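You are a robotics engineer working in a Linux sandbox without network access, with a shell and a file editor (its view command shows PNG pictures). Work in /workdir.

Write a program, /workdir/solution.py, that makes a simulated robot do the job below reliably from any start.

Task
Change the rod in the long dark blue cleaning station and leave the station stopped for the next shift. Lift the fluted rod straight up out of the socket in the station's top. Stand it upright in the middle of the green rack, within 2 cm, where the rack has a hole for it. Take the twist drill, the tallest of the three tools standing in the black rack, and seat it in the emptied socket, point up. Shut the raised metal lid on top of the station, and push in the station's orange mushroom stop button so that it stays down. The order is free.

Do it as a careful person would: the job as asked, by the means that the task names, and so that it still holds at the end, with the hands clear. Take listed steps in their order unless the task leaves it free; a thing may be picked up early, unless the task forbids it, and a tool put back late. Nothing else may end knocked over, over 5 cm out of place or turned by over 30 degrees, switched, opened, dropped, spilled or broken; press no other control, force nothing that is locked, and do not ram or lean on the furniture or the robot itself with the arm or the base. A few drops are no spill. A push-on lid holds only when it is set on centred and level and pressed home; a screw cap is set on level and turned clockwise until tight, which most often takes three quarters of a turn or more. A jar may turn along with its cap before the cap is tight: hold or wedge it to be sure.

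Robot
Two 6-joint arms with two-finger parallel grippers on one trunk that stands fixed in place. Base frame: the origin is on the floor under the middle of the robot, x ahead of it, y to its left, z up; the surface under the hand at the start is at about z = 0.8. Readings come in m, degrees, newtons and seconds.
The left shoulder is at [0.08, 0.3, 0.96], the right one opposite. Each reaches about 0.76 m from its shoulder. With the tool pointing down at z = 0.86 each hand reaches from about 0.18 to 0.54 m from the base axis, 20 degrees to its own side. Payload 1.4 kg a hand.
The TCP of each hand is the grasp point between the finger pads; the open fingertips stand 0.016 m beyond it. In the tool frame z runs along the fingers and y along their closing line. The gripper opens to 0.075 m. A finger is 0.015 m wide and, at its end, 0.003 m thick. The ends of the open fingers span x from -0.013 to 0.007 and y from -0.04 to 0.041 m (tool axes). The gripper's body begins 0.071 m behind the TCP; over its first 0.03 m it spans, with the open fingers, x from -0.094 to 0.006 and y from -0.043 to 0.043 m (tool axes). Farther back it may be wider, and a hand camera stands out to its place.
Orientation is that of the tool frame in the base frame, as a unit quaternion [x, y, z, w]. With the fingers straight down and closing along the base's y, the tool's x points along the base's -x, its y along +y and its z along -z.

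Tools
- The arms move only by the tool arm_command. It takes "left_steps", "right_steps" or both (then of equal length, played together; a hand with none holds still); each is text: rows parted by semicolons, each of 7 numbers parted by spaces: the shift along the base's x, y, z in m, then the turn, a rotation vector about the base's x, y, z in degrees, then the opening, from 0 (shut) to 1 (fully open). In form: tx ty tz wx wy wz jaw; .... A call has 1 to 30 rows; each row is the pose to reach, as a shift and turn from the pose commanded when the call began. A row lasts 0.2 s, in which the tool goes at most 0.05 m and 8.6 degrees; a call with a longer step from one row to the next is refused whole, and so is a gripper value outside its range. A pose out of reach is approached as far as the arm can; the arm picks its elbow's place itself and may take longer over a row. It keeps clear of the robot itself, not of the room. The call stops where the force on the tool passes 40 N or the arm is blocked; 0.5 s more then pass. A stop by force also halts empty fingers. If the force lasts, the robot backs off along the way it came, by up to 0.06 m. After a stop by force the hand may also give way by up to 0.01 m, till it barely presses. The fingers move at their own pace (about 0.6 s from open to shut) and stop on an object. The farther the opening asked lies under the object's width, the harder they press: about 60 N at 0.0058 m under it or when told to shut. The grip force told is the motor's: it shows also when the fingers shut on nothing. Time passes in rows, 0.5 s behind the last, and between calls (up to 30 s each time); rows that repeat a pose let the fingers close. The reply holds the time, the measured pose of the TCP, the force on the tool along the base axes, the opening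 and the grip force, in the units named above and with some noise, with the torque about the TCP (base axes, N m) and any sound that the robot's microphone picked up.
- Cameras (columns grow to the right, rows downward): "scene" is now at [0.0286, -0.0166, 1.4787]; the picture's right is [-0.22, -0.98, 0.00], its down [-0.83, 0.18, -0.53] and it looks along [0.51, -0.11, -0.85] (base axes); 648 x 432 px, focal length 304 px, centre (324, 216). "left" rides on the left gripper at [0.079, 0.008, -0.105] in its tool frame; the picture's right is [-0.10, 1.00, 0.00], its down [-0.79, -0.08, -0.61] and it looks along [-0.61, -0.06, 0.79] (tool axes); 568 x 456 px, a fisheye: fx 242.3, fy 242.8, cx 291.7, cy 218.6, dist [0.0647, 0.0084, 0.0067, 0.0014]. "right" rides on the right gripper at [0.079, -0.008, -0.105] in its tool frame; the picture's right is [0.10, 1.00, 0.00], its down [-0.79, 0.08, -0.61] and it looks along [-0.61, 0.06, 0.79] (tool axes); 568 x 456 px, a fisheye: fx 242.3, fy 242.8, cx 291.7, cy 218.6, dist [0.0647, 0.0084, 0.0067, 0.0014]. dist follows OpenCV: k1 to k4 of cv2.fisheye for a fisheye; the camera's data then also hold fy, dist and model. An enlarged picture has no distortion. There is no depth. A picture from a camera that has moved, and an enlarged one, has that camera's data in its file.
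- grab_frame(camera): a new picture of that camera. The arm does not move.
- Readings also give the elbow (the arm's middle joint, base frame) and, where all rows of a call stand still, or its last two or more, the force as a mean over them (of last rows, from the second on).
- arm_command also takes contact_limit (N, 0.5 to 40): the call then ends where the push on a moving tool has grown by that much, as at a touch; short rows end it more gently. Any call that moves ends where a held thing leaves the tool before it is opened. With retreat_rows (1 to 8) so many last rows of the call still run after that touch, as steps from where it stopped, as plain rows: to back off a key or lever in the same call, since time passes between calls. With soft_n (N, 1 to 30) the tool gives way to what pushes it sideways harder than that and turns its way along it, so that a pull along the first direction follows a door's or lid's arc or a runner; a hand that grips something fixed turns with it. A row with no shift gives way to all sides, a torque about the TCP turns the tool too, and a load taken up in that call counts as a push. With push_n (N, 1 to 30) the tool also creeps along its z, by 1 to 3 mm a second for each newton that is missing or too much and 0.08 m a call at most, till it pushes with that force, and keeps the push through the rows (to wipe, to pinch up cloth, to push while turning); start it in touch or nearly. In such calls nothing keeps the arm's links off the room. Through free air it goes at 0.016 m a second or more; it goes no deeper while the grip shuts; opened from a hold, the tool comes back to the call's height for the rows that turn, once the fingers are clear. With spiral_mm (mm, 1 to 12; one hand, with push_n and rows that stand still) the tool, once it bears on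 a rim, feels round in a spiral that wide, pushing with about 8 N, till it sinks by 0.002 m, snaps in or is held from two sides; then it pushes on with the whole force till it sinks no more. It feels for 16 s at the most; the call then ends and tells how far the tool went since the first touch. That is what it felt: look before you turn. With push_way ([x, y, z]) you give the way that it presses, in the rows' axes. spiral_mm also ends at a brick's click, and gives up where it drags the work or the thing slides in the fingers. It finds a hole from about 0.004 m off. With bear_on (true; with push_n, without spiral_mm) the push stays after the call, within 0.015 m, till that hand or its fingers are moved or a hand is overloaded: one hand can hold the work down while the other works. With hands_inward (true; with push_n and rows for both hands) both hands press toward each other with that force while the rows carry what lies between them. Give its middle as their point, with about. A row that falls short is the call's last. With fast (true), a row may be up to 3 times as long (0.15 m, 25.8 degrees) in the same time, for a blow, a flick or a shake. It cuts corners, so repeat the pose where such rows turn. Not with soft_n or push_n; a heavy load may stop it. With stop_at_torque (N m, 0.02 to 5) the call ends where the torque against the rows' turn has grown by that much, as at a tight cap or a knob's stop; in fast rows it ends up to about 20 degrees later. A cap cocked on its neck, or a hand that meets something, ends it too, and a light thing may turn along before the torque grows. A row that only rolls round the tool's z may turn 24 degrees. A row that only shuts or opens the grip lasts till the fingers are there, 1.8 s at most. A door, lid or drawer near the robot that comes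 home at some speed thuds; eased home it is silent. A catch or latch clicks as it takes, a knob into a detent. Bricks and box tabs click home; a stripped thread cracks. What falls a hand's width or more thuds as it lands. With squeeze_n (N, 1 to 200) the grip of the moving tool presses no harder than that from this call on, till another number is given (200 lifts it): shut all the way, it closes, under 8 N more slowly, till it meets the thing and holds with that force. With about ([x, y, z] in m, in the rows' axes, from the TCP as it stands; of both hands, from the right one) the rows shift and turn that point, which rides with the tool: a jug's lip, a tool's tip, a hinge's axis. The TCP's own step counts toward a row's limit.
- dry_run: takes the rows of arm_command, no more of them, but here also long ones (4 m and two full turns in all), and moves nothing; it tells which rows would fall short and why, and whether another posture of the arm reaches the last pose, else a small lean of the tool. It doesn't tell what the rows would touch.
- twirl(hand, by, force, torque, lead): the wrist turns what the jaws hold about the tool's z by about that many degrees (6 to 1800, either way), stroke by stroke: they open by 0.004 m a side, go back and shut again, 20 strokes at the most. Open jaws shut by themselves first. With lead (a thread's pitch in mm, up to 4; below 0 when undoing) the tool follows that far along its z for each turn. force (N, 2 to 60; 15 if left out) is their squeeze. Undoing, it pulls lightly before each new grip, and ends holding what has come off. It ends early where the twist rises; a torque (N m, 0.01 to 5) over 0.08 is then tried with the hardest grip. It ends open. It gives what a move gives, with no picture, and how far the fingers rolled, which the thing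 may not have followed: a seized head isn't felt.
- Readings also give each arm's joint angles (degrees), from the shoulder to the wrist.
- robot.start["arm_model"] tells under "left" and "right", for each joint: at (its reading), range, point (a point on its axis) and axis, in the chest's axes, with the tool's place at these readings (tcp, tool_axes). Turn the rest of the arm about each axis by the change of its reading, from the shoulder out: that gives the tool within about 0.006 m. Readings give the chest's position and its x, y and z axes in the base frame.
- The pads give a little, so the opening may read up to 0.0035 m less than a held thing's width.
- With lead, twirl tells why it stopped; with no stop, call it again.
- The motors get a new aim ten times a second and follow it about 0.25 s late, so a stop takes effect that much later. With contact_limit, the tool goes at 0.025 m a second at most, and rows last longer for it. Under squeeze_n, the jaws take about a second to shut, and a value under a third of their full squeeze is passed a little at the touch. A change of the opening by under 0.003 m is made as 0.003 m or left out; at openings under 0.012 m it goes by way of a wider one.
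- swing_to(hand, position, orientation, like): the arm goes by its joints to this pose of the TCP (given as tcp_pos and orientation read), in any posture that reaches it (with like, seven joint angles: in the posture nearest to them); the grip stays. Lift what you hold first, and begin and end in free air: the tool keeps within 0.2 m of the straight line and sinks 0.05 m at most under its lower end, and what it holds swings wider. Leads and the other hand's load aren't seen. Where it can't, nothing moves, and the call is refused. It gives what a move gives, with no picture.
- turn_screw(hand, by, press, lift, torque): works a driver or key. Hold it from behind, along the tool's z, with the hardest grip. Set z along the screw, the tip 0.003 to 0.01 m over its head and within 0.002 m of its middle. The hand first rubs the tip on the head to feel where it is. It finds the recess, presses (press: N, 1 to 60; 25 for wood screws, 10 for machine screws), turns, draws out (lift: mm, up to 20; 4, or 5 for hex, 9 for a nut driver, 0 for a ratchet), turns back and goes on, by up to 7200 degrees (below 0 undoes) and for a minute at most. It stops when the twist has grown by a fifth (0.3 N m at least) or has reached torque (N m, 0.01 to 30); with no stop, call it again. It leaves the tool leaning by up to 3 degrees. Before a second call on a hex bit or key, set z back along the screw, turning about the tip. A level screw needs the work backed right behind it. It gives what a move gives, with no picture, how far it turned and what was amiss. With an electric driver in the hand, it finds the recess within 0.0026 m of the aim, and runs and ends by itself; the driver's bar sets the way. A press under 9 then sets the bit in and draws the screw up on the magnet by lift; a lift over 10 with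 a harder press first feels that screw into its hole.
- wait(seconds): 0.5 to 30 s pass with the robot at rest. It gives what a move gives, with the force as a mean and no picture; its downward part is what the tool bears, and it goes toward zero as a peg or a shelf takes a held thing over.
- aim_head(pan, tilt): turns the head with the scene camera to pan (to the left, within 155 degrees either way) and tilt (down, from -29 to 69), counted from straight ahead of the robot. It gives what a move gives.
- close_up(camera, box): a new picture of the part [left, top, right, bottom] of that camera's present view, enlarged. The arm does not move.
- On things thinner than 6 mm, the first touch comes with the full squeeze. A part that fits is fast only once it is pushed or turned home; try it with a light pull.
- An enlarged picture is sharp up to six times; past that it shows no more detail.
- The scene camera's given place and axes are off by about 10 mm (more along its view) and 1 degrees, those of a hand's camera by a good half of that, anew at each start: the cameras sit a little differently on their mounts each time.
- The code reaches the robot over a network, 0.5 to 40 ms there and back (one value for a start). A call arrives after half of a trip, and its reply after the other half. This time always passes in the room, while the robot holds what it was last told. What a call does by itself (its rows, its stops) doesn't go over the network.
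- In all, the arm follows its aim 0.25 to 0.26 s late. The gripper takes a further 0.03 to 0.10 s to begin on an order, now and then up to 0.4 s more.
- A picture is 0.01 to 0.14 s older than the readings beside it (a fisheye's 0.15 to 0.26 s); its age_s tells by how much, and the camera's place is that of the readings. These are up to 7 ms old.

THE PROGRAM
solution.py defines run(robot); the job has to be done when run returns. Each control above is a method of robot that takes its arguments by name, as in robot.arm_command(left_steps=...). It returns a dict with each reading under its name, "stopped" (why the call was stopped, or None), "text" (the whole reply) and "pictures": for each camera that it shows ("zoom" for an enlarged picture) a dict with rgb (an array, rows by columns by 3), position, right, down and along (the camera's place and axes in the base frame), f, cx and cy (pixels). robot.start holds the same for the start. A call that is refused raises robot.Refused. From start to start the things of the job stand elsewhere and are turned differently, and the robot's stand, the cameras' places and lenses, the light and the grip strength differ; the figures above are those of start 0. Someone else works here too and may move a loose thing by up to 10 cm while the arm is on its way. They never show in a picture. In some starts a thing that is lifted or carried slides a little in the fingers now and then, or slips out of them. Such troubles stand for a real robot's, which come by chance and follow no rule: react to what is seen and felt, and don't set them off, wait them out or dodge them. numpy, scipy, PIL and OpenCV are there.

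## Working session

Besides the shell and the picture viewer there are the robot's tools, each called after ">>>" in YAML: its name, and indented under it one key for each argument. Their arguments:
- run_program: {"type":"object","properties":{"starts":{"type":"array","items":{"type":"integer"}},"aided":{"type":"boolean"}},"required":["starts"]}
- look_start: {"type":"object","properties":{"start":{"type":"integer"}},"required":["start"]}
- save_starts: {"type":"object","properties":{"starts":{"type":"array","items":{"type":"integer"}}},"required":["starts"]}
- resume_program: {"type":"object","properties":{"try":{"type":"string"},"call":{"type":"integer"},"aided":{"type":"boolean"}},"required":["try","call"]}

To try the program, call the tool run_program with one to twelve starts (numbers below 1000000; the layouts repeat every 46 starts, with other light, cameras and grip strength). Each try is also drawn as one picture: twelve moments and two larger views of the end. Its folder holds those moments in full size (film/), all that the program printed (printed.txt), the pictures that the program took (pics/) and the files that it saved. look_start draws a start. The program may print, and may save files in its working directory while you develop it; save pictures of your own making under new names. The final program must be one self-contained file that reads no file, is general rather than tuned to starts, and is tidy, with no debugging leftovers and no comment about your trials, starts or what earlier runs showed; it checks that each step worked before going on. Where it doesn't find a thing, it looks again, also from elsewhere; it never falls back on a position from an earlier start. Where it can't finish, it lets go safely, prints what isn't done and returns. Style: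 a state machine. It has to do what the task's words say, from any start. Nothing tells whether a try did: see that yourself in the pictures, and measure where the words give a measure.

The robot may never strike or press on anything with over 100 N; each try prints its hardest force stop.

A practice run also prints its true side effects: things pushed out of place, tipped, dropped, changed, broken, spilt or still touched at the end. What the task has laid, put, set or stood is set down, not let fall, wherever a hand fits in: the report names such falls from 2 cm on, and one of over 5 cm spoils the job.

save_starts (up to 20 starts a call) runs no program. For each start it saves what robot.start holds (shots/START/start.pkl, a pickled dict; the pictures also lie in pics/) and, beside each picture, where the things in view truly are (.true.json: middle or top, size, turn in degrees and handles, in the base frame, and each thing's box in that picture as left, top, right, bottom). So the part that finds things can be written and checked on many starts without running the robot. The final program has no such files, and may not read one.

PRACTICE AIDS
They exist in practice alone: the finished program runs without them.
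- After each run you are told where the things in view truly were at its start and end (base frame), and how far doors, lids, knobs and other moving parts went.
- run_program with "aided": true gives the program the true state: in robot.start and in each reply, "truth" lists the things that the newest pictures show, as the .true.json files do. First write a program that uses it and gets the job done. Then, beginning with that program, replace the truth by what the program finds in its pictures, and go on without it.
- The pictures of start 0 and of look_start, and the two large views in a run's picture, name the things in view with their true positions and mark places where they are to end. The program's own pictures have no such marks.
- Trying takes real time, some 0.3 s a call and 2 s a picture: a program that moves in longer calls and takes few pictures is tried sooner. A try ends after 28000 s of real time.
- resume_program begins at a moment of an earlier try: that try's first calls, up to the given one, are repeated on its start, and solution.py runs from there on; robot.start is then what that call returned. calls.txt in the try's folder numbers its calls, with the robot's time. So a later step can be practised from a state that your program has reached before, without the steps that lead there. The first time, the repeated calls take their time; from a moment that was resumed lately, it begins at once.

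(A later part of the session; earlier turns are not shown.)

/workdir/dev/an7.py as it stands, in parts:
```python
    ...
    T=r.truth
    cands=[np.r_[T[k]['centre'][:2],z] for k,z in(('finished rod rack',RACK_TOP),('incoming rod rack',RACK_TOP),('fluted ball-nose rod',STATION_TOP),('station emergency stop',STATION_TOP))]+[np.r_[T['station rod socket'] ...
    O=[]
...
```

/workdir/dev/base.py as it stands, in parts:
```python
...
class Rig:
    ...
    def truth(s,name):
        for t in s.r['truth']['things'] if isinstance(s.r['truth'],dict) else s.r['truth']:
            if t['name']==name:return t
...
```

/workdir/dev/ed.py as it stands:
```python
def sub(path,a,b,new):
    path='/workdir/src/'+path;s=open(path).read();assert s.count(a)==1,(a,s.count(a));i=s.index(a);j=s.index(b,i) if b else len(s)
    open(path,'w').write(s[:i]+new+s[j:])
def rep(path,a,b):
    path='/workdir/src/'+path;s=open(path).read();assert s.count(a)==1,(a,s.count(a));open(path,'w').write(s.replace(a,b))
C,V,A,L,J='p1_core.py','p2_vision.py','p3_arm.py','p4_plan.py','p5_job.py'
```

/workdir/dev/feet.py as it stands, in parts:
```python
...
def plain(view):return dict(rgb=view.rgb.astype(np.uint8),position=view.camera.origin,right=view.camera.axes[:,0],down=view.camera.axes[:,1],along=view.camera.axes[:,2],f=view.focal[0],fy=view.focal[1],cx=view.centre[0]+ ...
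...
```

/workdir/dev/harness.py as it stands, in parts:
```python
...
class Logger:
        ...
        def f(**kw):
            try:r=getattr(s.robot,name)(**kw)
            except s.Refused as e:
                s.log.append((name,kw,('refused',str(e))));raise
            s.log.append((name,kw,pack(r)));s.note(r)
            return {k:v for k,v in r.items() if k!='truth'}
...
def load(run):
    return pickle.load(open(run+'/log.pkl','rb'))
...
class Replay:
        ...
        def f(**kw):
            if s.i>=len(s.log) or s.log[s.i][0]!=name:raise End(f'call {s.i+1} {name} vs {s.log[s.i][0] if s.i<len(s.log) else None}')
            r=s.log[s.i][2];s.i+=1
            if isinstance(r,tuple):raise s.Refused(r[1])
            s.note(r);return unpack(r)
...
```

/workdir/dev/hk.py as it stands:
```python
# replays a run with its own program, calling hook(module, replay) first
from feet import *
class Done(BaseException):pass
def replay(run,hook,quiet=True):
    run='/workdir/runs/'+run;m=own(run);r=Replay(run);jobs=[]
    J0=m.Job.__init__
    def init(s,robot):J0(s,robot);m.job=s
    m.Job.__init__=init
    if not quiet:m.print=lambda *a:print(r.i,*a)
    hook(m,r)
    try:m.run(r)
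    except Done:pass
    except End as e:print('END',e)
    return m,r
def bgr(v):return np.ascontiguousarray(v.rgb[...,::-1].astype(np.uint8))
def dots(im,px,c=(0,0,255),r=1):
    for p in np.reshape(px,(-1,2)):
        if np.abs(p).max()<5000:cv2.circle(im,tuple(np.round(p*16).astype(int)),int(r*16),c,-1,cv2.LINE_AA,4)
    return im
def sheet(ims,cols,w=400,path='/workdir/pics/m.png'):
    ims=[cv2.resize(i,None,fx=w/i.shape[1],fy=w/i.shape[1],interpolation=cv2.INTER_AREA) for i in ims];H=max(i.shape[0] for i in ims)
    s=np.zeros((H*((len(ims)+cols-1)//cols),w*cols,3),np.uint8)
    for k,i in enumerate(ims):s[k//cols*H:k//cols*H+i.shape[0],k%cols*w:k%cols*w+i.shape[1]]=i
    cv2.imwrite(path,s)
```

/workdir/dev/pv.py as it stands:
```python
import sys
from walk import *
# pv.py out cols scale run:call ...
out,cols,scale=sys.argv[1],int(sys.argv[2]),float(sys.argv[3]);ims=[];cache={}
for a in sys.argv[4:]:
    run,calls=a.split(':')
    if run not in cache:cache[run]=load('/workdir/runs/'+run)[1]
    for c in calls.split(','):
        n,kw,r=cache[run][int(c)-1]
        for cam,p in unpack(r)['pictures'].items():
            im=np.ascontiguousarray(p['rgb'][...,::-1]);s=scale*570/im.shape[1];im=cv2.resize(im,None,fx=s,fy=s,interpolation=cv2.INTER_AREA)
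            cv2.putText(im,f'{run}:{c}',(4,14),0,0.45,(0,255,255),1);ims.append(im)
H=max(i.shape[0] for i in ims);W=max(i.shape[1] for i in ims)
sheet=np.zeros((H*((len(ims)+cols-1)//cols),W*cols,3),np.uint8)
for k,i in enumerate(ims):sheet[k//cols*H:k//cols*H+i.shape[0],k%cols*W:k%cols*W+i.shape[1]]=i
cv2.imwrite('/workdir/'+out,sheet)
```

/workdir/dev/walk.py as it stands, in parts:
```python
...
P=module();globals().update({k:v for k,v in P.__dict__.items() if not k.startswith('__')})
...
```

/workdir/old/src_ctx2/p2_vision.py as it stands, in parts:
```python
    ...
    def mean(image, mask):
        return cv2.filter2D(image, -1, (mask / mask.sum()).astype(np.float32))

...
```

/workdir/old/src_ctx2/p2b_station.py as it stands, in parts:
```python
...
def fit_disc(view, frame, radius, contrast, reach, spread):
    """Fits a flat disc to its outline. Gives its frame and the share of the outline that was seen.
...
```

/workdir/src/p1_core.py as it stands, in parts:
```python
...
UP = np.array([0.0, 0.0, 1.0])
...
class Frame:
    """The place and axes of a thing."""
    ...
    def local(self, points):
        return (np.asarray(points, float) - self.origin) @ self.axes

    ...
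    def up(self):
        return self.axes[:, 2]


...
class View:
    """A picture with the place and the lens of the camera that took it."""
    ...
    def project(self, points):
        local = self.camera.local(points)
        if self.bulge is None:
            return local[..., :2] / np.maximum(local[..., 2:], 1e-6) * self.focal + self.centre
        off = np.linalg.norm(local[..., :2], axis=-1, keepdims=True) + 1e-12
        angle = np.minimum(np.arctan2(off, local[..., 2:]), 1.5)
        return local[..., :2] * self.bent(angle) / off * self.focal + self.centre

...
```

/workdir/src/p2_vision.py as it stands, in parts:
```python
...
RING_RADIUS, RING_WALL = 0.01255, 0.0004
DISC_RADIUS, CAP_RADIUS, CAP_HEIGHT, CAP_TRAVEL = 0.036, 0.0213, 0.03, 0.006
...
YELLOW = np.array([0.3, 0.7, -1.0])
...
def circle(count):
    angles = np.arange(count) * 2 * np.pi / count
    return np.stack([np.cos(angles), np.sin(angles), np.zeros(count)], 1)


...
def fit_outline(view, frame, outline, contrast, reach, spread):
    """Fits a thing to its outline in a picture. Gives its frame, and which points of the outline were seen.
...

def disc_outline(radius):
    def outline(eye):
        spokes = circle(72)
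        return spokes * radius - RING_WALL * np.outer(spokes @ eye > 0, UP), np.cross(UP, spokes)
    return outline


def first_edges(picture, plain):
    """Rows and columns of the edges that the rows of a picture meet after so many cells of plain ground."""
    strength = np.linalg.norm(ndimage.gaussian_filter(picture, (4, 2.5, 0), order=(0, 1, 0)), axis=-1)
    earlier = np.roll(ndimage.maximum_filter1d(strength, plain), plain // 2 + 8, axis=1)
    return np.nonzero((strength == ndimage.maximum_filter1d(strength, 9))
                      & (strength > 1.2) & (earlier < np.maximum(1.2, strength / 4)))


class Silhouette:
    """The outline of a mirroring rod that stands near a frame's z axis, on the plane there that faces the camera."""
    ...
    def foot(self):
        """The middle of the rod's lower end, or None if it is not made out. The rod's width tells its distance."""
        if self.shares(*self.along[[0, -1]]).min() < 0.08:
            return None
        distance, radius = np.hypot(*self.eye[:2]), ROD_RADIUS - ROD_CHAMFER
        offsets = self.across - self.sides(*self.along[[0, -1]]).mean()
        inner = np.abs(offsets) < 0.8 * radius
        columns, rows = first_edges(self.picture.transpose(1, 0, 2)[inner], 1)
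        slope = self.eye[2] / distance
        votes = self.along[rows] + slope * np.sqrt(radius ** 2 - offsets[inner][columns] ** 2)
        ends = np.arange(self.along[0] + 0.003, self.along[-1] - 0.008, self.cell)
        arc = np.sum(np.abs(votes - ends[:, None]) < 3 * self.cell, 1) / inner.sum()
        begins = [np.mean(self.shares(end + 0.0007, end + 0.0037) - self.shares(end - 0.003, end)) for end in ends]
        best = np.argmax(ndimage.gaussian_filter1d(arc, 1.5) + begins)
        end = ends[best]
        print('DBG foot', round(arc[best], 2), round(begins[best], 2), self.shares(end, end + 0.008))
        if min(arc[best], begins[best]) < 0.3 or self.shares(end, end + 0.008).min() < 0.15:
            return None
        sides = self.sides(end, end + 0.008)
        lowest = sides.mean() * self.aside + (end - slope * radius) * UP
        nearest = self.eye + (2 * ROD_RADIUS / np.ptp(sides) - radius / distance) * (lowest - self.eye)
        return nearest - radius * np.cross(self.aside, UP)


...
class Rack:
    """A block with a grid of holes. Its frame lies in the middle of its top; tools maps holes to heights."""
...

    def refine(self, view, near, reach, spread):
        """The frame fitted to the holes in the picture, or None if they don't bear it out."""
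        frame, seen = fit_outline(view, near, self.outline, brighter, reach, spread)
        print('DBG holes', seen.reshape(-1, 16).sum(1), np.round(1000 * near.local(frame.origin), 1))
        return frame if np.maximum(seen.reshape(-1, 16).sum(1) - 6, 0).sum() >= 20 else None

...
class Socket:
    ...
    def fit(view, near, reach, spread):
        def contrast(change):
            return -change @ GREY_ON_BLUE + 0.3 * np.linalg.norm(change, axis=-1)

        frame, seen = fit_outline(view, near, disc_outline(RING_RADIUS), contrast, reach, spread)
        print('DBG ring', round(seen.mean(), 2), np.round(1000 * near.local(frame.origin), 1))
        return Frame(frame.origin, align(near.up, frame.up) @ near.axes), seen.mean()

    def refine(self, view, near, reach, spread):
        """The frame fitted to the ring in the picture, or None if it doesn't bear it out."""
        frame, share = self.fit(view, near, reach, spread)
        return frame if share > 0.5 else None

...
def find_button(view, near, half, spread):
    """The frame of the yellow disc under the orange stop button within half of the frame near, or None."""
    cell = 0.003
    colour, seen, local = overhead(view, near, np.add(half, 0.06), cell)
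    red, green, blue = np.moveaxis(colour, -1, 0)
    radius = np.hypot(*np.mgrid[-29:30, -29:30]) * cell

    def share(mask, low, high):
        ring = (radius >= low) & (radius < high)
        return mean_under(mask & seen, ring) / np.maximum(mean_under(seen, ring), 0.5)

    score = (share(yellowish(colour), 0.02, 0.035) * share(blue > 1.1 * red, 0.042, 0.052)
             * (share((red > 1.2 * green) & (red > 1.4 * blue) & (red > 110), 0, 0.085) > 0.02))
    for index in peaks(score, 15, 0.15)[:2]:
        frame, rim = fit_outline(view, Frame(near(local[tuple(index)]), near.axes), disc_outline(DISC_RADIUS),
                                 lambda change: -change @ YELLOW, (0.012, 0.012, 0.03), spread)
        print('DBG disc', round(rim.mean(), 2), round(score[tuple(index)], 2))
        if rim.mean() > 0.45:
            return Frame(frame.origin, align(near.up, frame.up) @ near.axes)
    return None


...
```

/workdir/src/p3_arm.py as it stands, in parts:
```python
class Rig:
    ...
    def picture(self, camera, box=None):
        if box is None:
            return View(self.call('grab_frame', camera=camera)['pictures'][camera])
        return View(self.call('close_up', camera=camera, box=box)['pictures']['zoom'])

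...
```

```bash
cd /workdir/dev; python3 - <<'E'
from ed import *
sub(V,"def disc_outline(radius):","def first_edges",'''def fit_disc(view, near, radius, contrast, reach, spread):
    """Fits a thin disc, which cannot be seen to turn about its axis. Gives its frame and the share of its rim seen."""
    def outline(eye):
        spokes = circle(72)
        return spokes * radius - RING_WALL * np.outer(spokes @ eye > 0, UP), np.cross(UP, spokes)

    frame, seen = fit_outline(view, near, outline, contrast, reach, np.r_[spread[:5], 1e-4])
    print('DBG round', radius, round(seen.mean(), 2), np.round(1000 * near.local(frame.origin), 1))
    return frame, seen.mean()


''')
sub(V,"        frame, seen = fit_outline(view, near, disc_outline(RING_RADIUS)","    def refine(self, view, near, reach, spread):\n        \"\"\"The frame fitted to the ring","        return fit_disc(view, near, RING_RADIUS, contrast, reach, spread)\n\n")
sub(V,"        frame, rim = fit_outline(view, Frame(near(local[tuple(index)])","    return None\n\n\ndef cap_height",'''        frame, share = fit_disc(view, Frame(near(local[tuple(index)]), near.axes), DISC_RADIUS,
                                lambda change: -change @ YELLOW, (0.012, 0.012, 0.03), spread)
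        if share > 0.45:
            return frame
''')
E
cat > b3.py <<'E'
from hk import *
from walk import P
P.print=lambda *a:None
def conv(f):return P.Frame(f.origin,f.axes)
def hook(m,r):
    of=m.find_button
    def ff(view,near,half,spread):
        out=of(view,near,half,spread);log=[]
        P.print=lambda *a:log.append(a[2])
        v=P.View(plain(view));new=P.find_button(v,conv(near),half,spread)
        T=np.array(r.truth['station emergency stop']['centre'])*[1,1,0]+[0,0,0.8745]
        print(r.i,'old',None if out is None else np.round(1000*(out.origin-T)),'new',None if new is None else (np.round(1000*(new.origin-T)),np.round(np.degrees(new.up[:2]),1)),np.array(log))
        if r.i>42:raise Done()
        return out
    m.find_button=ff
for s in (18,9,4):print(s);replay('026_start%d'%s,hook)
E
python3 b3.py; cd ..; grep -n "choose_drill" -A 70 runs/026_start11/dbg.txt | cut -d- -f2- | cut -c1-170
```

```text
18
18 old [-33.   4.  -1.] new (array([-13.,  -6., -21.]), array([0.2, 0.6])) [0.82]
32 old None new (array([  2.,  -2., -17.]), array([2.4, 0.8])) [0.83]
34 old None new (array([  2.,  -4., -14.]), array([1.9, 1.4])) [0.86]
36 old None new (array([  1.,  -7., -15.]), array([2.2, 1.1])) [0.82]
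39 old None new (array([  2.,  -6., -17.]), array([2.4, 0.8])) [0.85]
41 old None new (array([  2.,  -4., -14.]), array([1.9, 1.4])) [0.83]
43 old None new (array([  1.,  -7., -16.]), array([2.2, 1.1])) [0.82]
9
18 old [ 1. -1. 38.] new (array([ 1., -1., 38.]), array([-1. ,  0.2])) [0.81]
32 old None new (array([ 4.,  3., -2.]), array([ 0.8, -1.6])) [0.74]
34 old None new (array([ 2.,  3., -3.]), array([ 0.6, -1.7])) [0.81]
36 old None new (array([ 3.,  2., -3.]), array([ 0.5, -1.7])) [0.72]
39 old None new (array([ 4.,  2., -2.]), array([ 0.7, -1.6])) [0.74]
41 old None new (array([ 2.,  3., -4.]), array([ 0.6, -1.7])) [0.81]
43 old None new (array([ 3.,  2., -3.]), array([ 0.5, -1.7])) [0.72]
4
18 old [-4. -6.  2.] new (array([-4., -6.,  2.]), array([-0.9,  0.1])) [0.79]
32 old [9. 1. 7.] new (array([9., 1., 7.]), array([-2.1, -0. ])) [0.83]
33 old [10.  1.  6.] new (array([10.,  1.,  6.]), array([-2.2,  0.1])) [0.81]
35 old [-2.  3.  2.] new (array([-2.,  3.,  2.]), array([-0.4, -0. ])) [0.78]
43 old [-2.  2.  2.] new (array([-2.,  2.,  2.]), array([-0.5, -0.1])) [0.79]
87:132 DBG state choose_drill
135 DBG holes [10 10  5  0 13  7 12 10 12  7 15 11] [0.7 1.  0.9]
135 DBG sighted black rack [-1. -3.  0.]
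135 DBG state take_piece
135 DBG plan [-96.5 -96.8  -8.3  -1.6   3.4  -2.8  -8.9   1.7  -4.7] -20
139 DBG holes [ 0  1  5  6 12  9 15 15 16  9 14 15] [1.  1.1 0.4]
141 DBG holes [2 5 5 5 3 1 6 3 7 4 6 5] [-1.6  5.6  1.1]
141 DBG holes [ 6  0  0  1  8 10  7  8  6  6  0  7] [-18.4   6.8   7.7]
141 DBG pick [-0.1 -0.4  7.7] [0.4 0. ]
143 DBG holes [ 5  6  6  8  7  7  8  1  8  7  7 12] [5.2 1.2 2.5]
143 DBG holes [9 9 7 9 7 8 6 3 8 8 8 4] [ 9.5 12.1  2.2]
143 DBG pick [ 0.3  0.4 -0.5] [0.2 0.1]
145 DBG holes [8 7 8 8 4 4 8 2 8 8 7 9] [ 5.2 -9.1  2.6]
145 DBG holes [ 9  9  9 11  2  8  6  4  7  8  8  1] [ 9.7 11.8  2. ]
145 DBG held 0.0088 [73.6 12.7 11.4] [-0.959  0.013 -0.283]
146 DBG lift [  0.2 -12.6 -25.9]
147 DBG lift [  0.5 -12.5 -11. ]
148 DBG lift [  0.6 -12.5   0.2]
149 DBG lift [  1.1 -13.4   8.6]
150 DBG state set_piece
151 DBG put -10.1 0
151 set_piece: the socket is out of reach with this grasp
151 DBG state set_piece
153 DBG ring 1.0 [2.4 0.9 0.2]
153 DBG ring 0.21 [ 9.2 -1.9 -3.1]
153 DBG ring 0.21 [ 6.3 -3.4 -4.2]
154 DBG ring 0.94 [ 3.  -0.6 -0.5]
154 DBG ring 0.32 [ 5.5 -2.5 -2.2]
154 DBG ring 0.33 [ 5.  -0.5 -1.9]
155 DBG put -13.4 0
155 set_piece: the socket is out of reach with this grasp
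155 DBG state put_back
156 put_back: the left arm was stopped: stopped in row 7 (left hand): the held thing left the tool; the commanded pose is now the measured one
156 DBG state find_piece
158 DBG ring 1.0 [ 1.4 -0.3  0.6]
158 DBG ring 0.51 [-2.1  3.3  4.4]
158 DBG ring 0.4 [-29.3  18.7  10.8]
159 DBG ring 0.97 [ 2.2 -1.1 -0.2]
160 DBG stands [0.1 0.1] [np.float64(-5.2), np.float64(5.2)]
160 The drill does not stand in the socket.
160 DBG state next_part
160 DBG state finish
163 Not done: the drill is not in the socket.
```

```bash
cd /workdir/dev; grep -n "choose_rod" -A 300 ../runs/026_start16/dbg.txt | cut -d- -f2- | grep -E "holes|set_piece|put|sighted" | head -24| cut -c1-150; cat > b4.py <<'E'
from hk import *
ims=[]
def mk(calls):
  def hook(m,r):
    of=m.Rack.refine;seen=set()
    def ff(self,view,near,reach,spread):
        out=of(self,view,near,reach,spread)
        if r.i in calls and r.i not in seen:
            seen.add(r.i);im=bgr(view);pts=self.outline(near.local(view.camera.origin))[0]
            dots(im,view.project(near(pts)),(0,0,255),1)
            if out:dots(im,view.project(out(pts)),(0,255,0),1)
            cv2.putText(im,str(r.i),(4,20),0,0.7,(0,255,255),2);ims.append(im);print(r.i,near.local(view.camera.origin),view.focal)
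        if r.i>=max(calls):raise Done()
        return out
    m.Rack.refine=ff
  return hook
for a in sys.argv[1:]:
    run,c=a.split(':');replay(run,mk([int(x) for x in c.split(',')]))
sheet(ims,3,520)
E
```

```text
85 DBG state set_piece
88 DBG holes [13  9  4  4 10 13 12 14 13] [ 0.  -0.1  1.2]
88 DBG sighted green rack [ 4. -2. -1.]
89 DBG put 6.0 -62
94 DBG holes [7 1 3 4 2 2 3 1 0] [-2.1 -1.8 -0.7]
94 DBG holes [ 0 13  9  0 14  5  2  7  0] [-12.2 -25.4  -4.2]
94 set_piece: the green rack was lost from view
95 DBG state set_piece
99 DBG holes [11 13  4  5 10 12 12 14 15] [-0.4  0.1  4.2]
99 DBG sighted green rack [2. 1. 2.]
100 DBG put 7.3 -60
104 DBG holes [3 0 2 3 0 1 4 0 0] [-2.5  2.8 -2.6]
104 DBG holes [ 0 11  3  0  9  2  1  6  0] [ -9.9 -20.6  -5.2]
104 set_piece: the green rack was lost from view
105 DBG state put_back
110 DBG put 8.6 0
160 DBG state set_piece
163 DBG holes [12  9  4  0  2 12 11 13 14] [-0.   0.6  2.3]
163 DBG sighted green rack [-4.  0. -3.]
164 DBG put 7.5 -42
167 DBG holes [15 16  8 15 16  8 12 15  0] [-3.9  3.6 -0.6]
170 DBG holes [16 16  8 15 13 16 12  9 14] [-0.2 -0.3  0.3]
173 DBG holes [16 16  8 15 10 16 12  8 14] [ 0.3 -0.   0.1]
175 DBG holes [11 15  9 10  8 16 10 16 15] [-0.3 -0.1 -0.5]
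```

```bash
cd /workdir/dev; python3 b4.py 026_start11:139,141,145 026_start16:88,94,167
```

```text
139 [-0.0359  0.1019  0.0391] [132.4 132.4]
141 [-0.0354  0.1012  0.0076] [132.4 132.4]
145 [-0.0343  0.1013 -0.0007] [132.4 132.4]
88 [-0.0464  0.138   0.2168] [574.1 574.1]
94 [0.0815 0.0861 0.058 ] [291.9 291.9]
167 [0.0502 0.113  0.0582] [297.9 297.9]
```

View /workdir/pics/m.png

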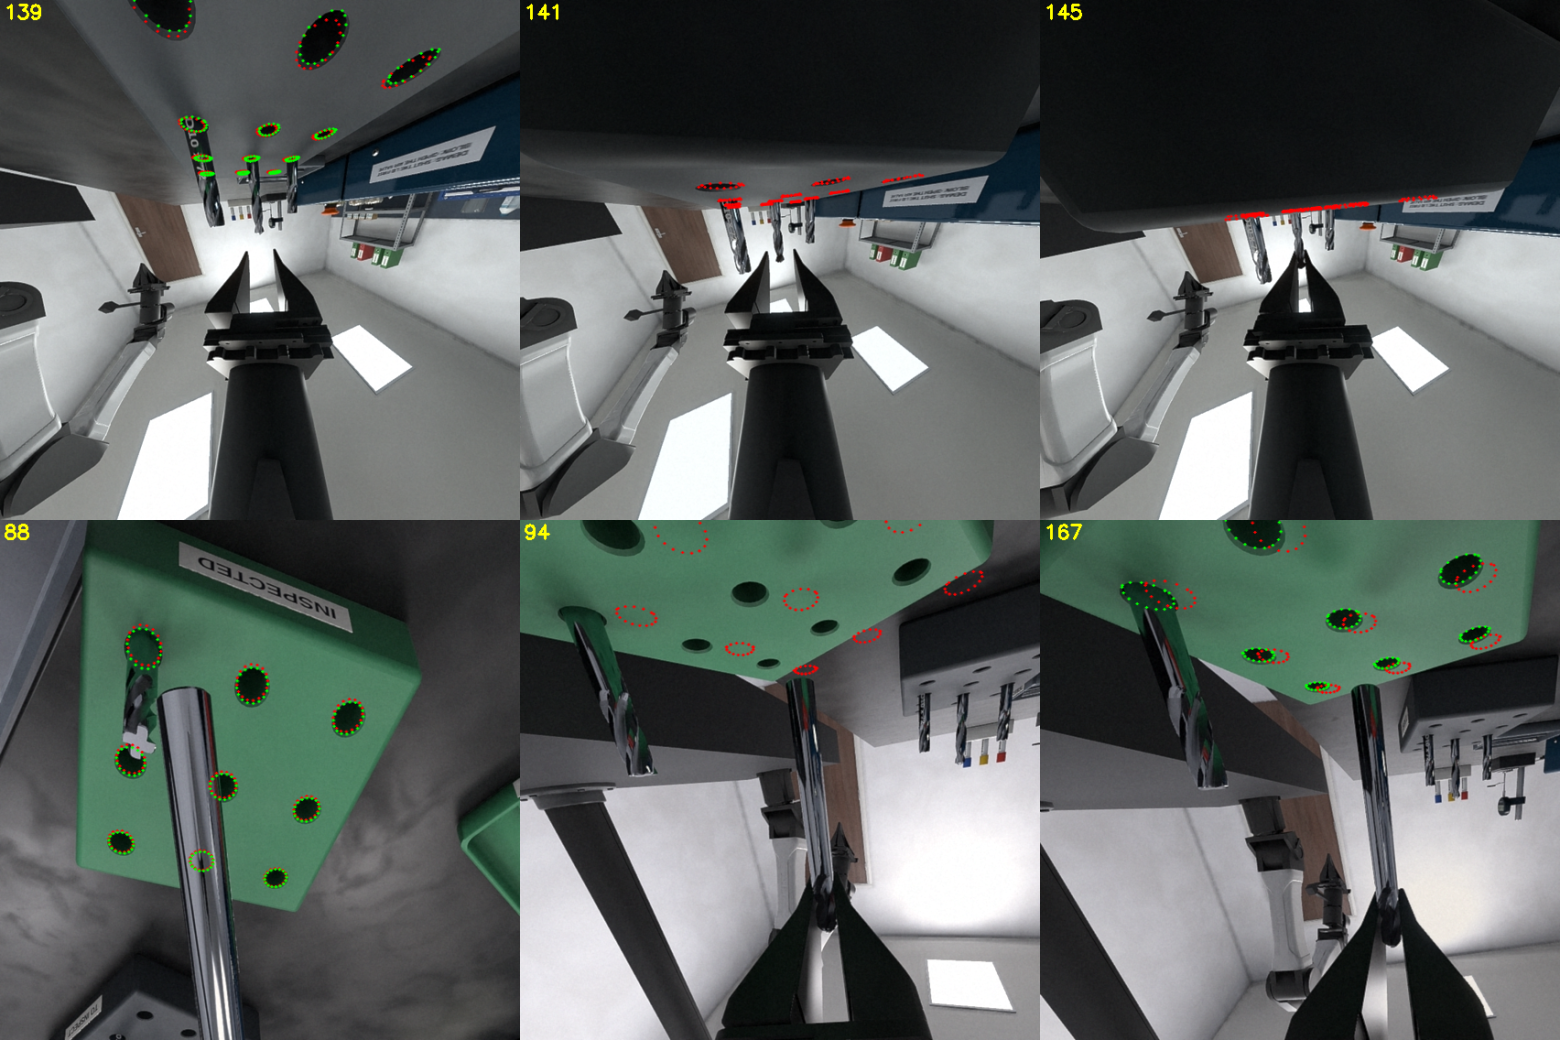

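```bash
cd /workdir/dev; cat > slips.py <<'E'
from harness import *
import re
for run in sum([sorted(glob.glob('/workdir/runs/'+p)) for p in sys.argv[1:]],[]):
    if not os.path.exists(run+'/log.pkl'):continue
    st,log=load(run)
    for i,(n,kw,r) in enumerate(log):
        if isinstance(r,tuple) or not r.get('stopped') or 'left the tool' not in r['stopped']:continue
        h='left' if 'left_steps' in kw else 'right';print(run.split('/')[-1],i+1,r['stopped'][:20])
        for j in range(max(0,i-5),i+1):
            n2,k2,r2=log[j]
            if n2=='arm_command':
                rows=np.array([[float(x) for x in s.split()] for s in k2[h+'_steps'].split(';')])
                print('   ',j+1,r2['clock'],len(rows),'rows, to',np.round(1000*rows[-1,:3]),'tcp',r2[h+'_tcp_pos'],'w',r2[h+'_grip_width'],'F',r2[h+'_ft_force'],r2[h+'_finger_force'],[l for l in r2['text'].splitlines() if l.startswith('heard')])
E
python3 slips.py '026*11' '026*17' '026*23' '023*27' '019*'
```

```text
026_start11 156 stopped in row 7 (le
    151 204.4 1 rows, to [0. 0. 0.] tcp [0.4742, -0.1695, 0.9692] w 0.0088 F [-0.4, -0.1, -3.2] 58.2 []
    152 209.6 23 rows, to [185. 307.  16.] tcp [0.6578, 0.1352, 1.0078] w 0.0088 F [1.5, 0.1, 0.7] 58.6 []
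    155 210.7 1 rows, to [0. 0. 0.] tcp [0.6578, 0.1352, 1.0076] w 0.0088 F [-0.5, 0.4, 1.0] 58.2 []
    156 212.7 13 rows, to [-206. -256.   -7.] tcp [0.5811, -0.0029, 1.004] w 0.0 F [-5.6, 2.9, -2.2] 39.0 ['heard: thud']
026_start17 127 stopped in row 4 (le
    123 164.1 3 rows, to [ 2. -3.  9.] tcp [0.3423, -0.1269, 0.8895] w 0.0082 F [-0.6, 1.1, 1.5] 52.7 []
    124 165.4 4 rows, to [ 1. -1. 25.] tcp [0.3417, -0.1264, 0.9036] w 0.0082 F [-0.3, 0.4, -3.9] 53.3 []
    125 166.8 4 rows, to [-0.  0. 12.] tcp [0.3415, -0.1257, 0.9163] w 0.0082 F [-0.7, -0.2, -4.5] 53.4 []
    126 167.9 3 rows, to [-0.  0.  6.] tcp [0.3421, -0.1256, 0.922] w 0.0082 F [-0.1, -0.4, -3.0] 52.7 []
    127 169.6 4 rows, to [-2.  3. 53.] tcp [0.3431, -0.1267, 0.9842] w 0.0 F [-0.2, -1.4, 0.3] 40.4 []
026_start23 91 stopped in row 4 (le
    86 120.2 5 rows, to [0. 0. 0.] tcp [0.7468, 0.2104, 0.9443] w 0.0088 F [-8.6, 0.5, -0.2] 55.5 []
    88 121.5 3 rows, to [ 4. -0. 12.] tcp [0.7472, 0.2105, 0.945] w 0.0088 F [-8.8, 0.4, -1.0] 56.2 []
    89 123.0 5 rows, to [-0.  0. 35.] tcp [0.7487, 0.2107, 0.9612] w 0.008 F [0.8, -0.9, -3.2] 55.8 []
    90 124.3 4 rows, to [-0.  0. 10.] tcp [0.7486, 0.2109, 0.9722] w 0.008 F [-1.0, 0.2, -3.0] 55.8 []
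    91 126.0 4 rows, to [-8. -5. 28.] tcp [0.7441, 0.2089, 1.0367] w 0.0 F [0.5, 0.2, -0.8] 43.4 []
023_start27 94 stopped in row 4 (le
    90 132.3 5 rows, to [0. 0. 0.] tcp [0.7481, 0.0644, 0.9497] w 0.0083 F [-5.2, 1.9, -0.1] 54.1 []
    92 133.6 3 rows, to [ 3. -1. 14.] tcp [0.7482, 0.0642, 0.9502] w 0.0083 F [-4.4, 2.1, -0.8] 54.0 []
    93 134.9 4 rows, to [-1.  0. 37.] tcp [0.7479, 0.0638, 0.96] w 0.0083 F [0.5, -0.1, -3.9] 53.8 []
    94 136.6 4 rows, to [-1.  0. 11.] tcp [0.7491, 0.0628, 0.9851] w 0.0 F [-0.7, -1.9, 0.4] 41.8 []
```

```bash
cd /workdir; grep -E "pick|held|lift|stands|seek|down|seat|pushed|slid|put|piece" runs/026_start23/dbg.txt | cut -c1-110 | head -120
```

```text
66 DBG state take_piece
72 DBG pick [-0.4  2.5  8.2] [0.1 0.1]
74 DBG pick [ 0.8 -1.9  1.7] [ 0.4 -0.2]
76 DBG pick [-2.6  0.4  0.5] [0.9 0. ]
78 DBG pick [1.9 0.5 2.9] [-0.1  0.1]
80 DBG pick [0.7 2.  4.1] [ 0.1 -0. ]
82 DBG pick [-2.2 -1.3 -5. ] [ 1.1 -0. ]
84 DBG pick [ 0.3 -0.2 -3. ] [0.6 0.1]
87 DBG held 0.0088 [75.6  0.  36.7] [-0.903 -0.001 -0.43 ]
88 DBG lift [  0.2   0.3 -17.8]
89 DBG lift [ 2.9  0.6 -1.6]
90 DBG lift [2.7 1.  9.4]
91 take_piece: the left arm was stopped: stopped in row 4 (left hand): the held thing left the tool; the comma
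91 DBG state find_piece
95 DBG stands [0.099  0.0297] [np.float64(-3.3), np.float64(8.6)]
98 DBG state take_piece
104 DBG pick [0.1 1.1 7.5] [0.4 0.5]
106 DBG pick [ 0.5 -2.1  0.4] [0.7 0.4]
108 DBG pick [0.1 1.8 1.3] [ 0.4 -0.3]
110 DBG pick [ 0.3 -0.4  0.2] [ 0.4 -0. ]
112 DBG held 0.008 [70.   0.4 32.4] [-0.903 -0.001 -0.43 ]
113 DBG lift [  0.8   0.5 -25.8]
114 DBG lift [  1.8   2.3 -12.5]
115 DBG lift [ 1.4  2.6 -0.5]
116 DBG lift [1.1 2.6 7.3]
117 DBG state set_piece
118 DBG put 12.0 0
124 DBG slid None
127 DBG slid None
127 DBG seek [-2.4 -3. ] 10.8 [0.8 0.1]
129 DBG seek [3.4 0.9] 11.0 [-0.2 -0. ]
131 DBG seek [4.1 0.1] 10.8 [-0.5 -0.1]
133 DBG seek [-0.6  0.1] 10.8 [ 0.2 -0.1]
135 DBG seek [-0.1 -0.5] 11.0 [0. 0.]
137 DBG seek [0.9 0.2] 11.0 [ 0.1 -0. ]
139 DBG seek [3.1 0.5] 10.9 [-0.6 -0.1]
141 DBG down [ 6.5 -0.1 11.3]
143 DBG down [11.5  0.6 10.9]
145 DBG down [16.8  0.2 10.8]
147 DBG down [23.   0.4 10.4]
151 DBG slid None
151 DBG seek [ 2.3 -0.7] 8.8 [0.1 0.1]
153 DBG seek [ 0.5 -0.1] 9.0 [0.1 0. ]
155 DBG down [3.9 0.2 8.9]
157 DBG down [9.1 0.2 7.8]
159 DBG down [13.5  0.6  6.4]
161 DBG down [17.8  1.1  5.3]
165 DBG slid None
165 DBG seek [-0.7 -1.6] 1.1 [ 1.3 -0.6]
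167 DBG seek [-1.5 -0.4] 0.7 [ 1.1 -0.1]
169 DBG seek [-0.3  1.2] 0.7 [ 1.1 -0.3]
171 DBG seek [-0.3  0.6] -0.8 [1.2 0. ]
173 DBG down [-1.2  0.4  0.4]
177 DBG slid None
177 DBG seek [0.7 0.2] 5.1 [ 0.4 -0.1]
179 DBG down [ 1.2  0.3 -0.5]
181 DBG down [1.6 0.5 1.1]
185 DBG slid None
185 DBG seek [0.6 0. ] 10.6 [-0.4  0.2]
187 DBG seek [-0.2 -0.5] 1.6 [ 0.5 -0.1]
189 DBG down [ 4.1 -0.2 -0.7]
191 DBG down [ 4.5  0.  -0. ]
195 DBG slid None
195 DBG seek [-0.9 -1.6] 10.2 [0.2 0.2]
197 DBG seek [-0.3  1.2] 5.2 [ 0.5 -0.1]
199 DBG seek [ 0.2 -1.3] 4.6 [ 0.4 -0. ]
201 DBG seek [ 0.3 -0.5] 6.5 [ 0.3 -0. ]
203 DBG down [-0.8  0.5  0.1]
205 DBG down [-1.2  0.5  0.3]
206 set_piece: the hole of the socket was not found
208 DBG state set_piece
214 DBG put 12.0 0
218 DBG slid None
221 DBG slid None
221 DBG seek [ 1.4 -0.7] 15.0 [-0.1 -0.1]
223 DBG seek [0.9 0.5] 1.4 [ 0.7 -0.3]
225 DBG seek [3.3 0.8] 4.1 [ 0.3 -0.1]
227 DBG seek [3.1 0.5] 1.8 [ 0.3 -0.2]
229 DBG seek [ 0.1 -1. ] 6.1 [0.5 0.2]
231 DBG down [ 0.5 -1.1 -1.3]
233 DBG down [ 0.9 -1.1 -1.3]
235 DBG down [ 5.5 -0.6 -2.6]
237 DBG down [ 7.4 -0.4 -2.8]
241 DBG slid None
241 DBG seek [-2.8 -1.3] 6.9 [0.8 0. ]
243 DBG seek [4.8 1.2] 5.5 [-0.3  0.1]
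245 DBG seek [-1.7 -0.3] 6.9 [0.6 0.2]
247 DBG seek [-2.5 -0.3] 7.6 [ 0.7 -0.1]
249 DBG seek [-1.9 -0.2] 7.4 [0.6 0.3]
251 DBG seek [0.2 1.2] 3.2 [0.7 0.1]
253 DBG seek [0.1 0. ] 5.6 [ 0.4 -0.2]
255 DBG down [ 2.1  0.7 -3.5]
255 DBG seat [ 2.1  0.7 -3.5]
256 DBG seat [ 7.1  0.6 -1.2]
257 DBG seat [ 9.7  1.2 -1.3]
258 DBG pushed [ 9.5  0.8 -3.5]
259 set_piece: the drill does not go down in the socket
264 DBG state put_back
268 DBG put 9.4 -42
272 DBG slid None
275 DBG slid None
275 DBG seek [-1.5 -1.1] 10.4 [1.  0.3]
277 DBG seek [0.  1.2] 4.0 [0.9 0.3]
279 DBG seek [ 0.3 -0.6] 4.4 [0.6 0.2]
281 DBG down [ 0.4  0.2 -2. ]
283 DBG down [ 1.6  0.2 -2.6]
285 DBG down [ 2.7  0.2 -3.2]
285 DBG seat [ 2.7  0.2 -3.2]
286 DBG seat [ 5.3  0.7 -4.6]
287 DBG seat [ 8.6  1.3 -6.4]
288 DBG seat [10.8  2.1 -7.7]
289 DBG pushed [11.5  1.8 -9.8]
290 put_back: the drill does not go down in the black rack
294 DBG state set_piece
301 DBG put 12.0 0
305 DBG slid None
308 DBG slid None
308 DBG seek [-2.6 -2.6] 16.2 [0.  0.1]
310 DBG seek [-3.6  2.4] 6.4 [ 1.4 -0.2]
312 DBG seek [ 3.4 -0.5] 0.6 [0.1 0.1]
```

```bash
cd /workdir/dev; python3 pv.py pics/m.png 4 0.68 026_start23:110,112,123,124,126,127,217,218; cat an16.py | head -20
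```

```text
from walk import *
run=sys.argv[1];a,b=int(sys.argv[2]),int(sys.argv[3]);key=sys.argv[4]
st,log=load('/workdir/runs/'+run);last=None
for i in range(a-1,b):
    n,kw,r=log[i]
    if isinstance(r,tuple):continue
    t=r.get('truth') or [];t=t['things'] if isinstance(t,dict) else t
    s=[f"{x['name'][:8]} {x.get('centre')} tilt {x.get('tilt')} yaw {x.get('yaw')}" for x in t if any(k in x['name'] for k in key.split(','))]
    h='right' if 'right' in str(kw) else 'left'
    print(i+1,n[:5],r.get(h+'_tcp_pos'),r.get(h+'_grip_width'),r.get('stopped') or '',s if s!=last else '');last=s
```

View /workdir/pics/m.png

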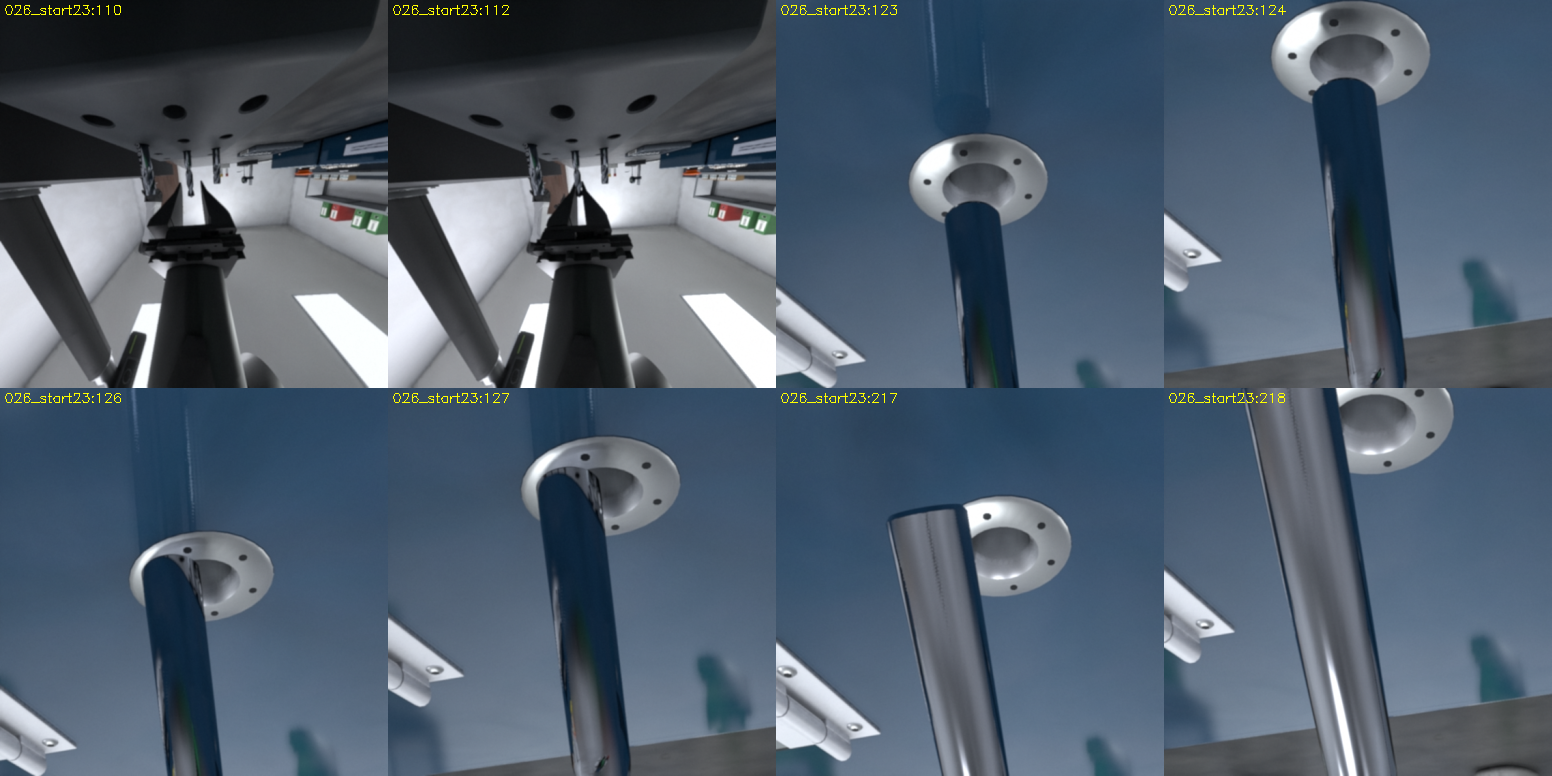

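```bash
cd /workdir/dev; python3 an16.py 026_start23 109 130 drill | cut -c1-170; grep -E "^12[3-7] " ../runs/026_start23/dbg.txt; cat > b5.py <<'E'
from hk import *
ims=[]
def mk(calls):
  def hook(m,r):
    of=m.Silhouette.foot
    def ff(s):
        out=of(s)
        if r.i in calls:
            im=np.ascontiguousarray(s.picture[...,::-1].astype(np.uint8))
            for al,ac in s.flanks:dots(im,np.c_[(ac-s.across[0])/s.cell,(al-s.along[0])/s.cell],r=0.6)
            cv2.putText(im,str(r.i),(4,20),0,0.5,(0,255,255),1);ims.append(im);print(r.i,out,s.eye,s.along[[0,-1]])
        if r.i>=max(calls):raise Done()
        return out
    m.Silhouette.foot=ff
  return hook
for a in sys.argv[1:]:
    run,c=a.split(':');replay(run,mk([int(x) for x in c.split(',')]))
sheet(ims,6,250)
E
python3 b5.py 026_start23:124,127,151,218
```

```text
109 arm_c [0.2899, 0.0224, 0.8885] 0.0301  ['carbide  [0.287, 0.031, 0.852] tilt 0 yaw 141.0']
110 close None None  
111 arm_c [0.2898, 0.0223, 0.8885] 0.008  
112 close None None  
113 arm_c [0.2907, 0.0218, 0.8887] 0.008  ['carbide  [0.288, 0.031, 0.853] tilt 0 yaw 141.0']
114 arm_c [0.2913, 0.0216, 0.902] 0.008  ['carbide  [0.288, 0.031, 0.855] tilt 2 yaw 145.0']
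115 arm_c [0.2916, 0.0221, 0.914] 0.008  ['carbide  [0.288, 0.031, 0.867] tilt 2 yaw 145.0']
116 arm_c [0.2914, 0.0225, 0.9218] 0.008  ['carbide  [0.288, 0.031, 0.874] tilt 2 yaw 145.0']
117 arm_c [0.2866, 0.0237, 0.9758] 0.008  ['carbide  [0.282, 0.033, 0.928] tilt 3 yaw 146.0']
118 arm_c [0.2866, 0.0237, 0.9758] 0.008  
119 arm_c [0.7183, 0.2132, 1.0387] 0.0084  ['carbide  [0.708, 0.213, 0.989] tilt 5 yaw -131.0']
120 arm_c [0.738, 0.212, 1.0128] 0.0084  ['carbide  [0.729, 0.211, 0.964] tilt 3 yaw -131.0']
121 arm_c [0.7484, 0.2099, 0.99] 0.0084  ['carbide  [0.742, 0.209, 0.941] tilt 1 yaw -131.0']
122 arm_c [0.7469, 0.2112, 0.9751] 0.0084  ['carbide  [0.739, 0.211, 0.926] tilt 2 yaw -131.0']
123 close None None  
124 close None None  
125 arm_c [0.7484, 0.2075, 0.9672] 0.0084  ['carbide  [0.74, 0.207, 0.919] tilt 2 yaw -132.0']
126 close None None  
127 close None None  
128 arm_c [0.7525, 0.2108, 0.9675] 0.0084  ['carbide  [0.745, 0.21, 0.919] tilt 2 yaw -131.0']
129 close None None  
130 arm_c [0.7525, 0.2099, 0.9674] 0.0084  ['carbide  [0.745, 0.209, 0.919] tilt 1 yaw -131.0']
123 DBG ring 0.86 [ 1.2 -0.4 -0.2]
124 DBG foot 0.79 -0.16 [0. 0.]
124 DBG slid None
126 DBG ring 0.83 [ 1.5 -0.1 -0.4]
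127 DBG foot 0.0 0.63 [0.9043 1.0067]
127 DBG slid None
127 DBG seek [-2.4 -3. ] 10.8 [0.8 0.1]
124 None [-0.1285  0.0115  0.055 ] [-0.019  0.024]
127 None [-0.1286  0.0116  0.0556] [-0.015   0.0199]
151 None [-0.1285  0.0118  0.0554] [-0.015  0.02 ]
218 None [-0.1286  0.0113  0.0553] [-0.019  0.024]
```

View /workdir/pics/m.png

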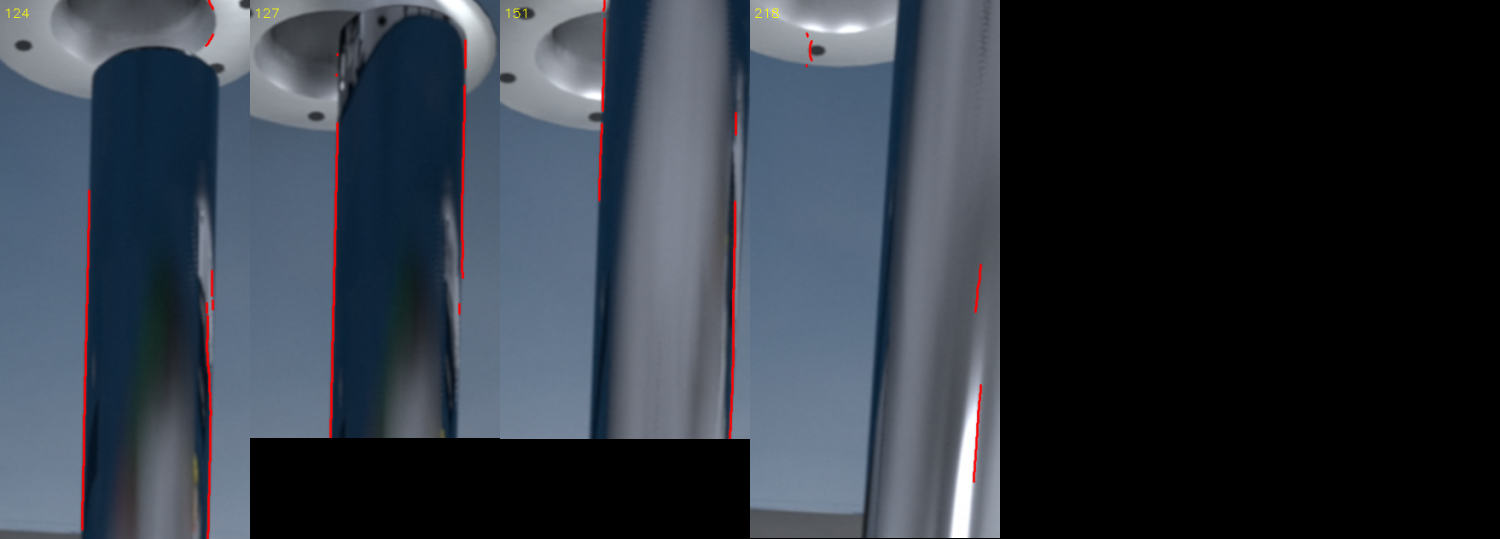

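```bash
cd /workdir/dev; cat > slides.py <<'E'
from harness import *
from scipy.spatial.transform import Rotation as R
for run in sum([sorted(glob.glob('/workdir/runs/'+p)) for p in sys.argv[1:]],[]):
    if not os.path.exists(run+'/log.pkl'):continue
    st,log=load(run);last={};out=[];t0={};n_hold=0
    for i,(n,kw,r) in enumerate(log):
        if isinstance(r,tuple) or n!='arm_command':continue
        h='left' if 'left_steps' in kw else 'right'
        t=r.get('truth') or [];t=t['things'] if isinstance(t,dict) else t
        T={x['name']:x for x in t}
        hold=0.005<r[h+'_grip_width']<0.013
        if r.get('stopped') and 'left the tool' in r['stopped'] and t0:out.append(f"OUT@{i+1}(+{r['clock']-list(t0.values())[0]:.0f}s)")
        if not hold:last={};t0={};continue
        for k in ('fluted ball-nose rod','carbide drill'):
            if k not in T:continue
            d=np.array(T[k]['centre'])-r[h+'_tcp_pos']
            if np.linalg.norm(d)>0.075:continue
            if k not in t0:t0[k]=r['clock'];n_hold+=1
            loc=R.from_quat(r[h+'_orientation']).inv().apply(d)
            if k in last and np.linalg.norm(loc-last[k])>0.005:out.append(f"{k[:3]}@{i+1}(+{r['clock']-t0[k]:.0f}s){np.round(1000*(loc-last[k])).astype(int).tolist()}")
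            last[k]=loc
    print(run.split('/')[-1],n_hold,*out)
E
python3 slides.py '018*' '019*' '023*' '025*' '026*'
```

```text
018_start1 2 flu@84(+14s)[1, 2, 5] car@179(+12s)[3, 1, -6]
018_start12 1
018_start2 0
018_start8 2
019_start1 2 flu@79(+12s)[1, 2, 5] car@127(+13s)[2, 2, -6]
019_start12 2
019_start2 0
019_start25 2
019_start27 2 flu@79(+10s)[-4, 5, 0] car@128(+13s)[-3, -6, -1]
019_start5 2
023_start2 1 flu@78(+11s)[-8, 4, -2] flu@82(+18s)[-3, -11, -5]
023_start25 1
023_start27 1 OUT@94(+4s)
023_start28 2 flu@78(+12s)[-3, -6, -1]
023_start29 2 flu@94(+11s)[-9, -2, -1] flu@98(+19s)[-6, 1, -1] car@154(+15s)[16, 2, -5]
023_start3 1 flu@81(+11s)[-8, 0, -2] flu@85(+16s)[-3, -7, -3]
025_start10 2 flu@80(+10s)[-4, -4, -1] car@133(+14s)[-1, -6, -5]
025_start11 1 flu@84(+4s)[8, 0, 2] flu@86(+10s)[1, -1, 11] flu@90(+16s)[-5, 0, -6]
025_start2 2 flu@82(+11s)[-9, 1, -4] flu@86(+18s)[-3, -10, -4] car@146(+13s)[2, 5, 10] car@147(+15s)[-1, 4, 3]
025_start3 2 flu@83(+12s)[-8, -2, -2] flu@87(+17s)[-3, -5, -3] car@140(+14s)[2, 5, 11]
025_start4 0
025_start9 0
026_start11 2 flu@104(+10s)[2, 1, 11] flu@108(+16s)[-5, -1, -7] car@152(+13s)[0, 5, -10] OUT@156(+16s)
026_start14 2 flu@80(+10s)[-9, 8, -1] flu@84(+15s)[7, -2, 2] car@133(+14s)[1, -1, 9]
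026_start15 2
026_start16 3
026_start17 2 OUT@127(+7s)
026_start18 2 flu@99(+11s)[-15, 2, 0] flu@103(+19s)[-5, -10, -4] car@152(+13s)[3, 1, 9]
026_start19 2 flu@78(+11s)[-7, 0, -1] flu@82(+17s)[5, 1, 2] car@126(+14s)[0, 0, 8]
026_start21 2 flu@85(+7s)[-3, -1, -6] flu@86(+8s)[12, 1, -1] flu@87(+9s)[7, 2, 8] flu@88(+13s)[12, -3, 34] flu@90(+15s)[-26, 0, -12] flu@93(+22s)[-14, 30, 11] flu@99(+29s)[14, -30, -12] flu@104(+38s)[-12, 1, -11] car@148(+14s)[-4, 2, -29]
026_start23 2 flu@89(+3s)[16, 0, 5] OUT@91(+6s) car@114(+3s)[10, -2, 4]
026_start24 2 car@137(+14s)[-3, -4, -7]
026_start4 2 flu@83(+12s)[1, -6, 0] car@132(+14s)[-11, -1, -1]
026_start9 2 flu@96(+11s)[3, -2, 6] flu@100(+16s)[-7, 1, -7] car@145(+14s)[4, -1, -18]
```

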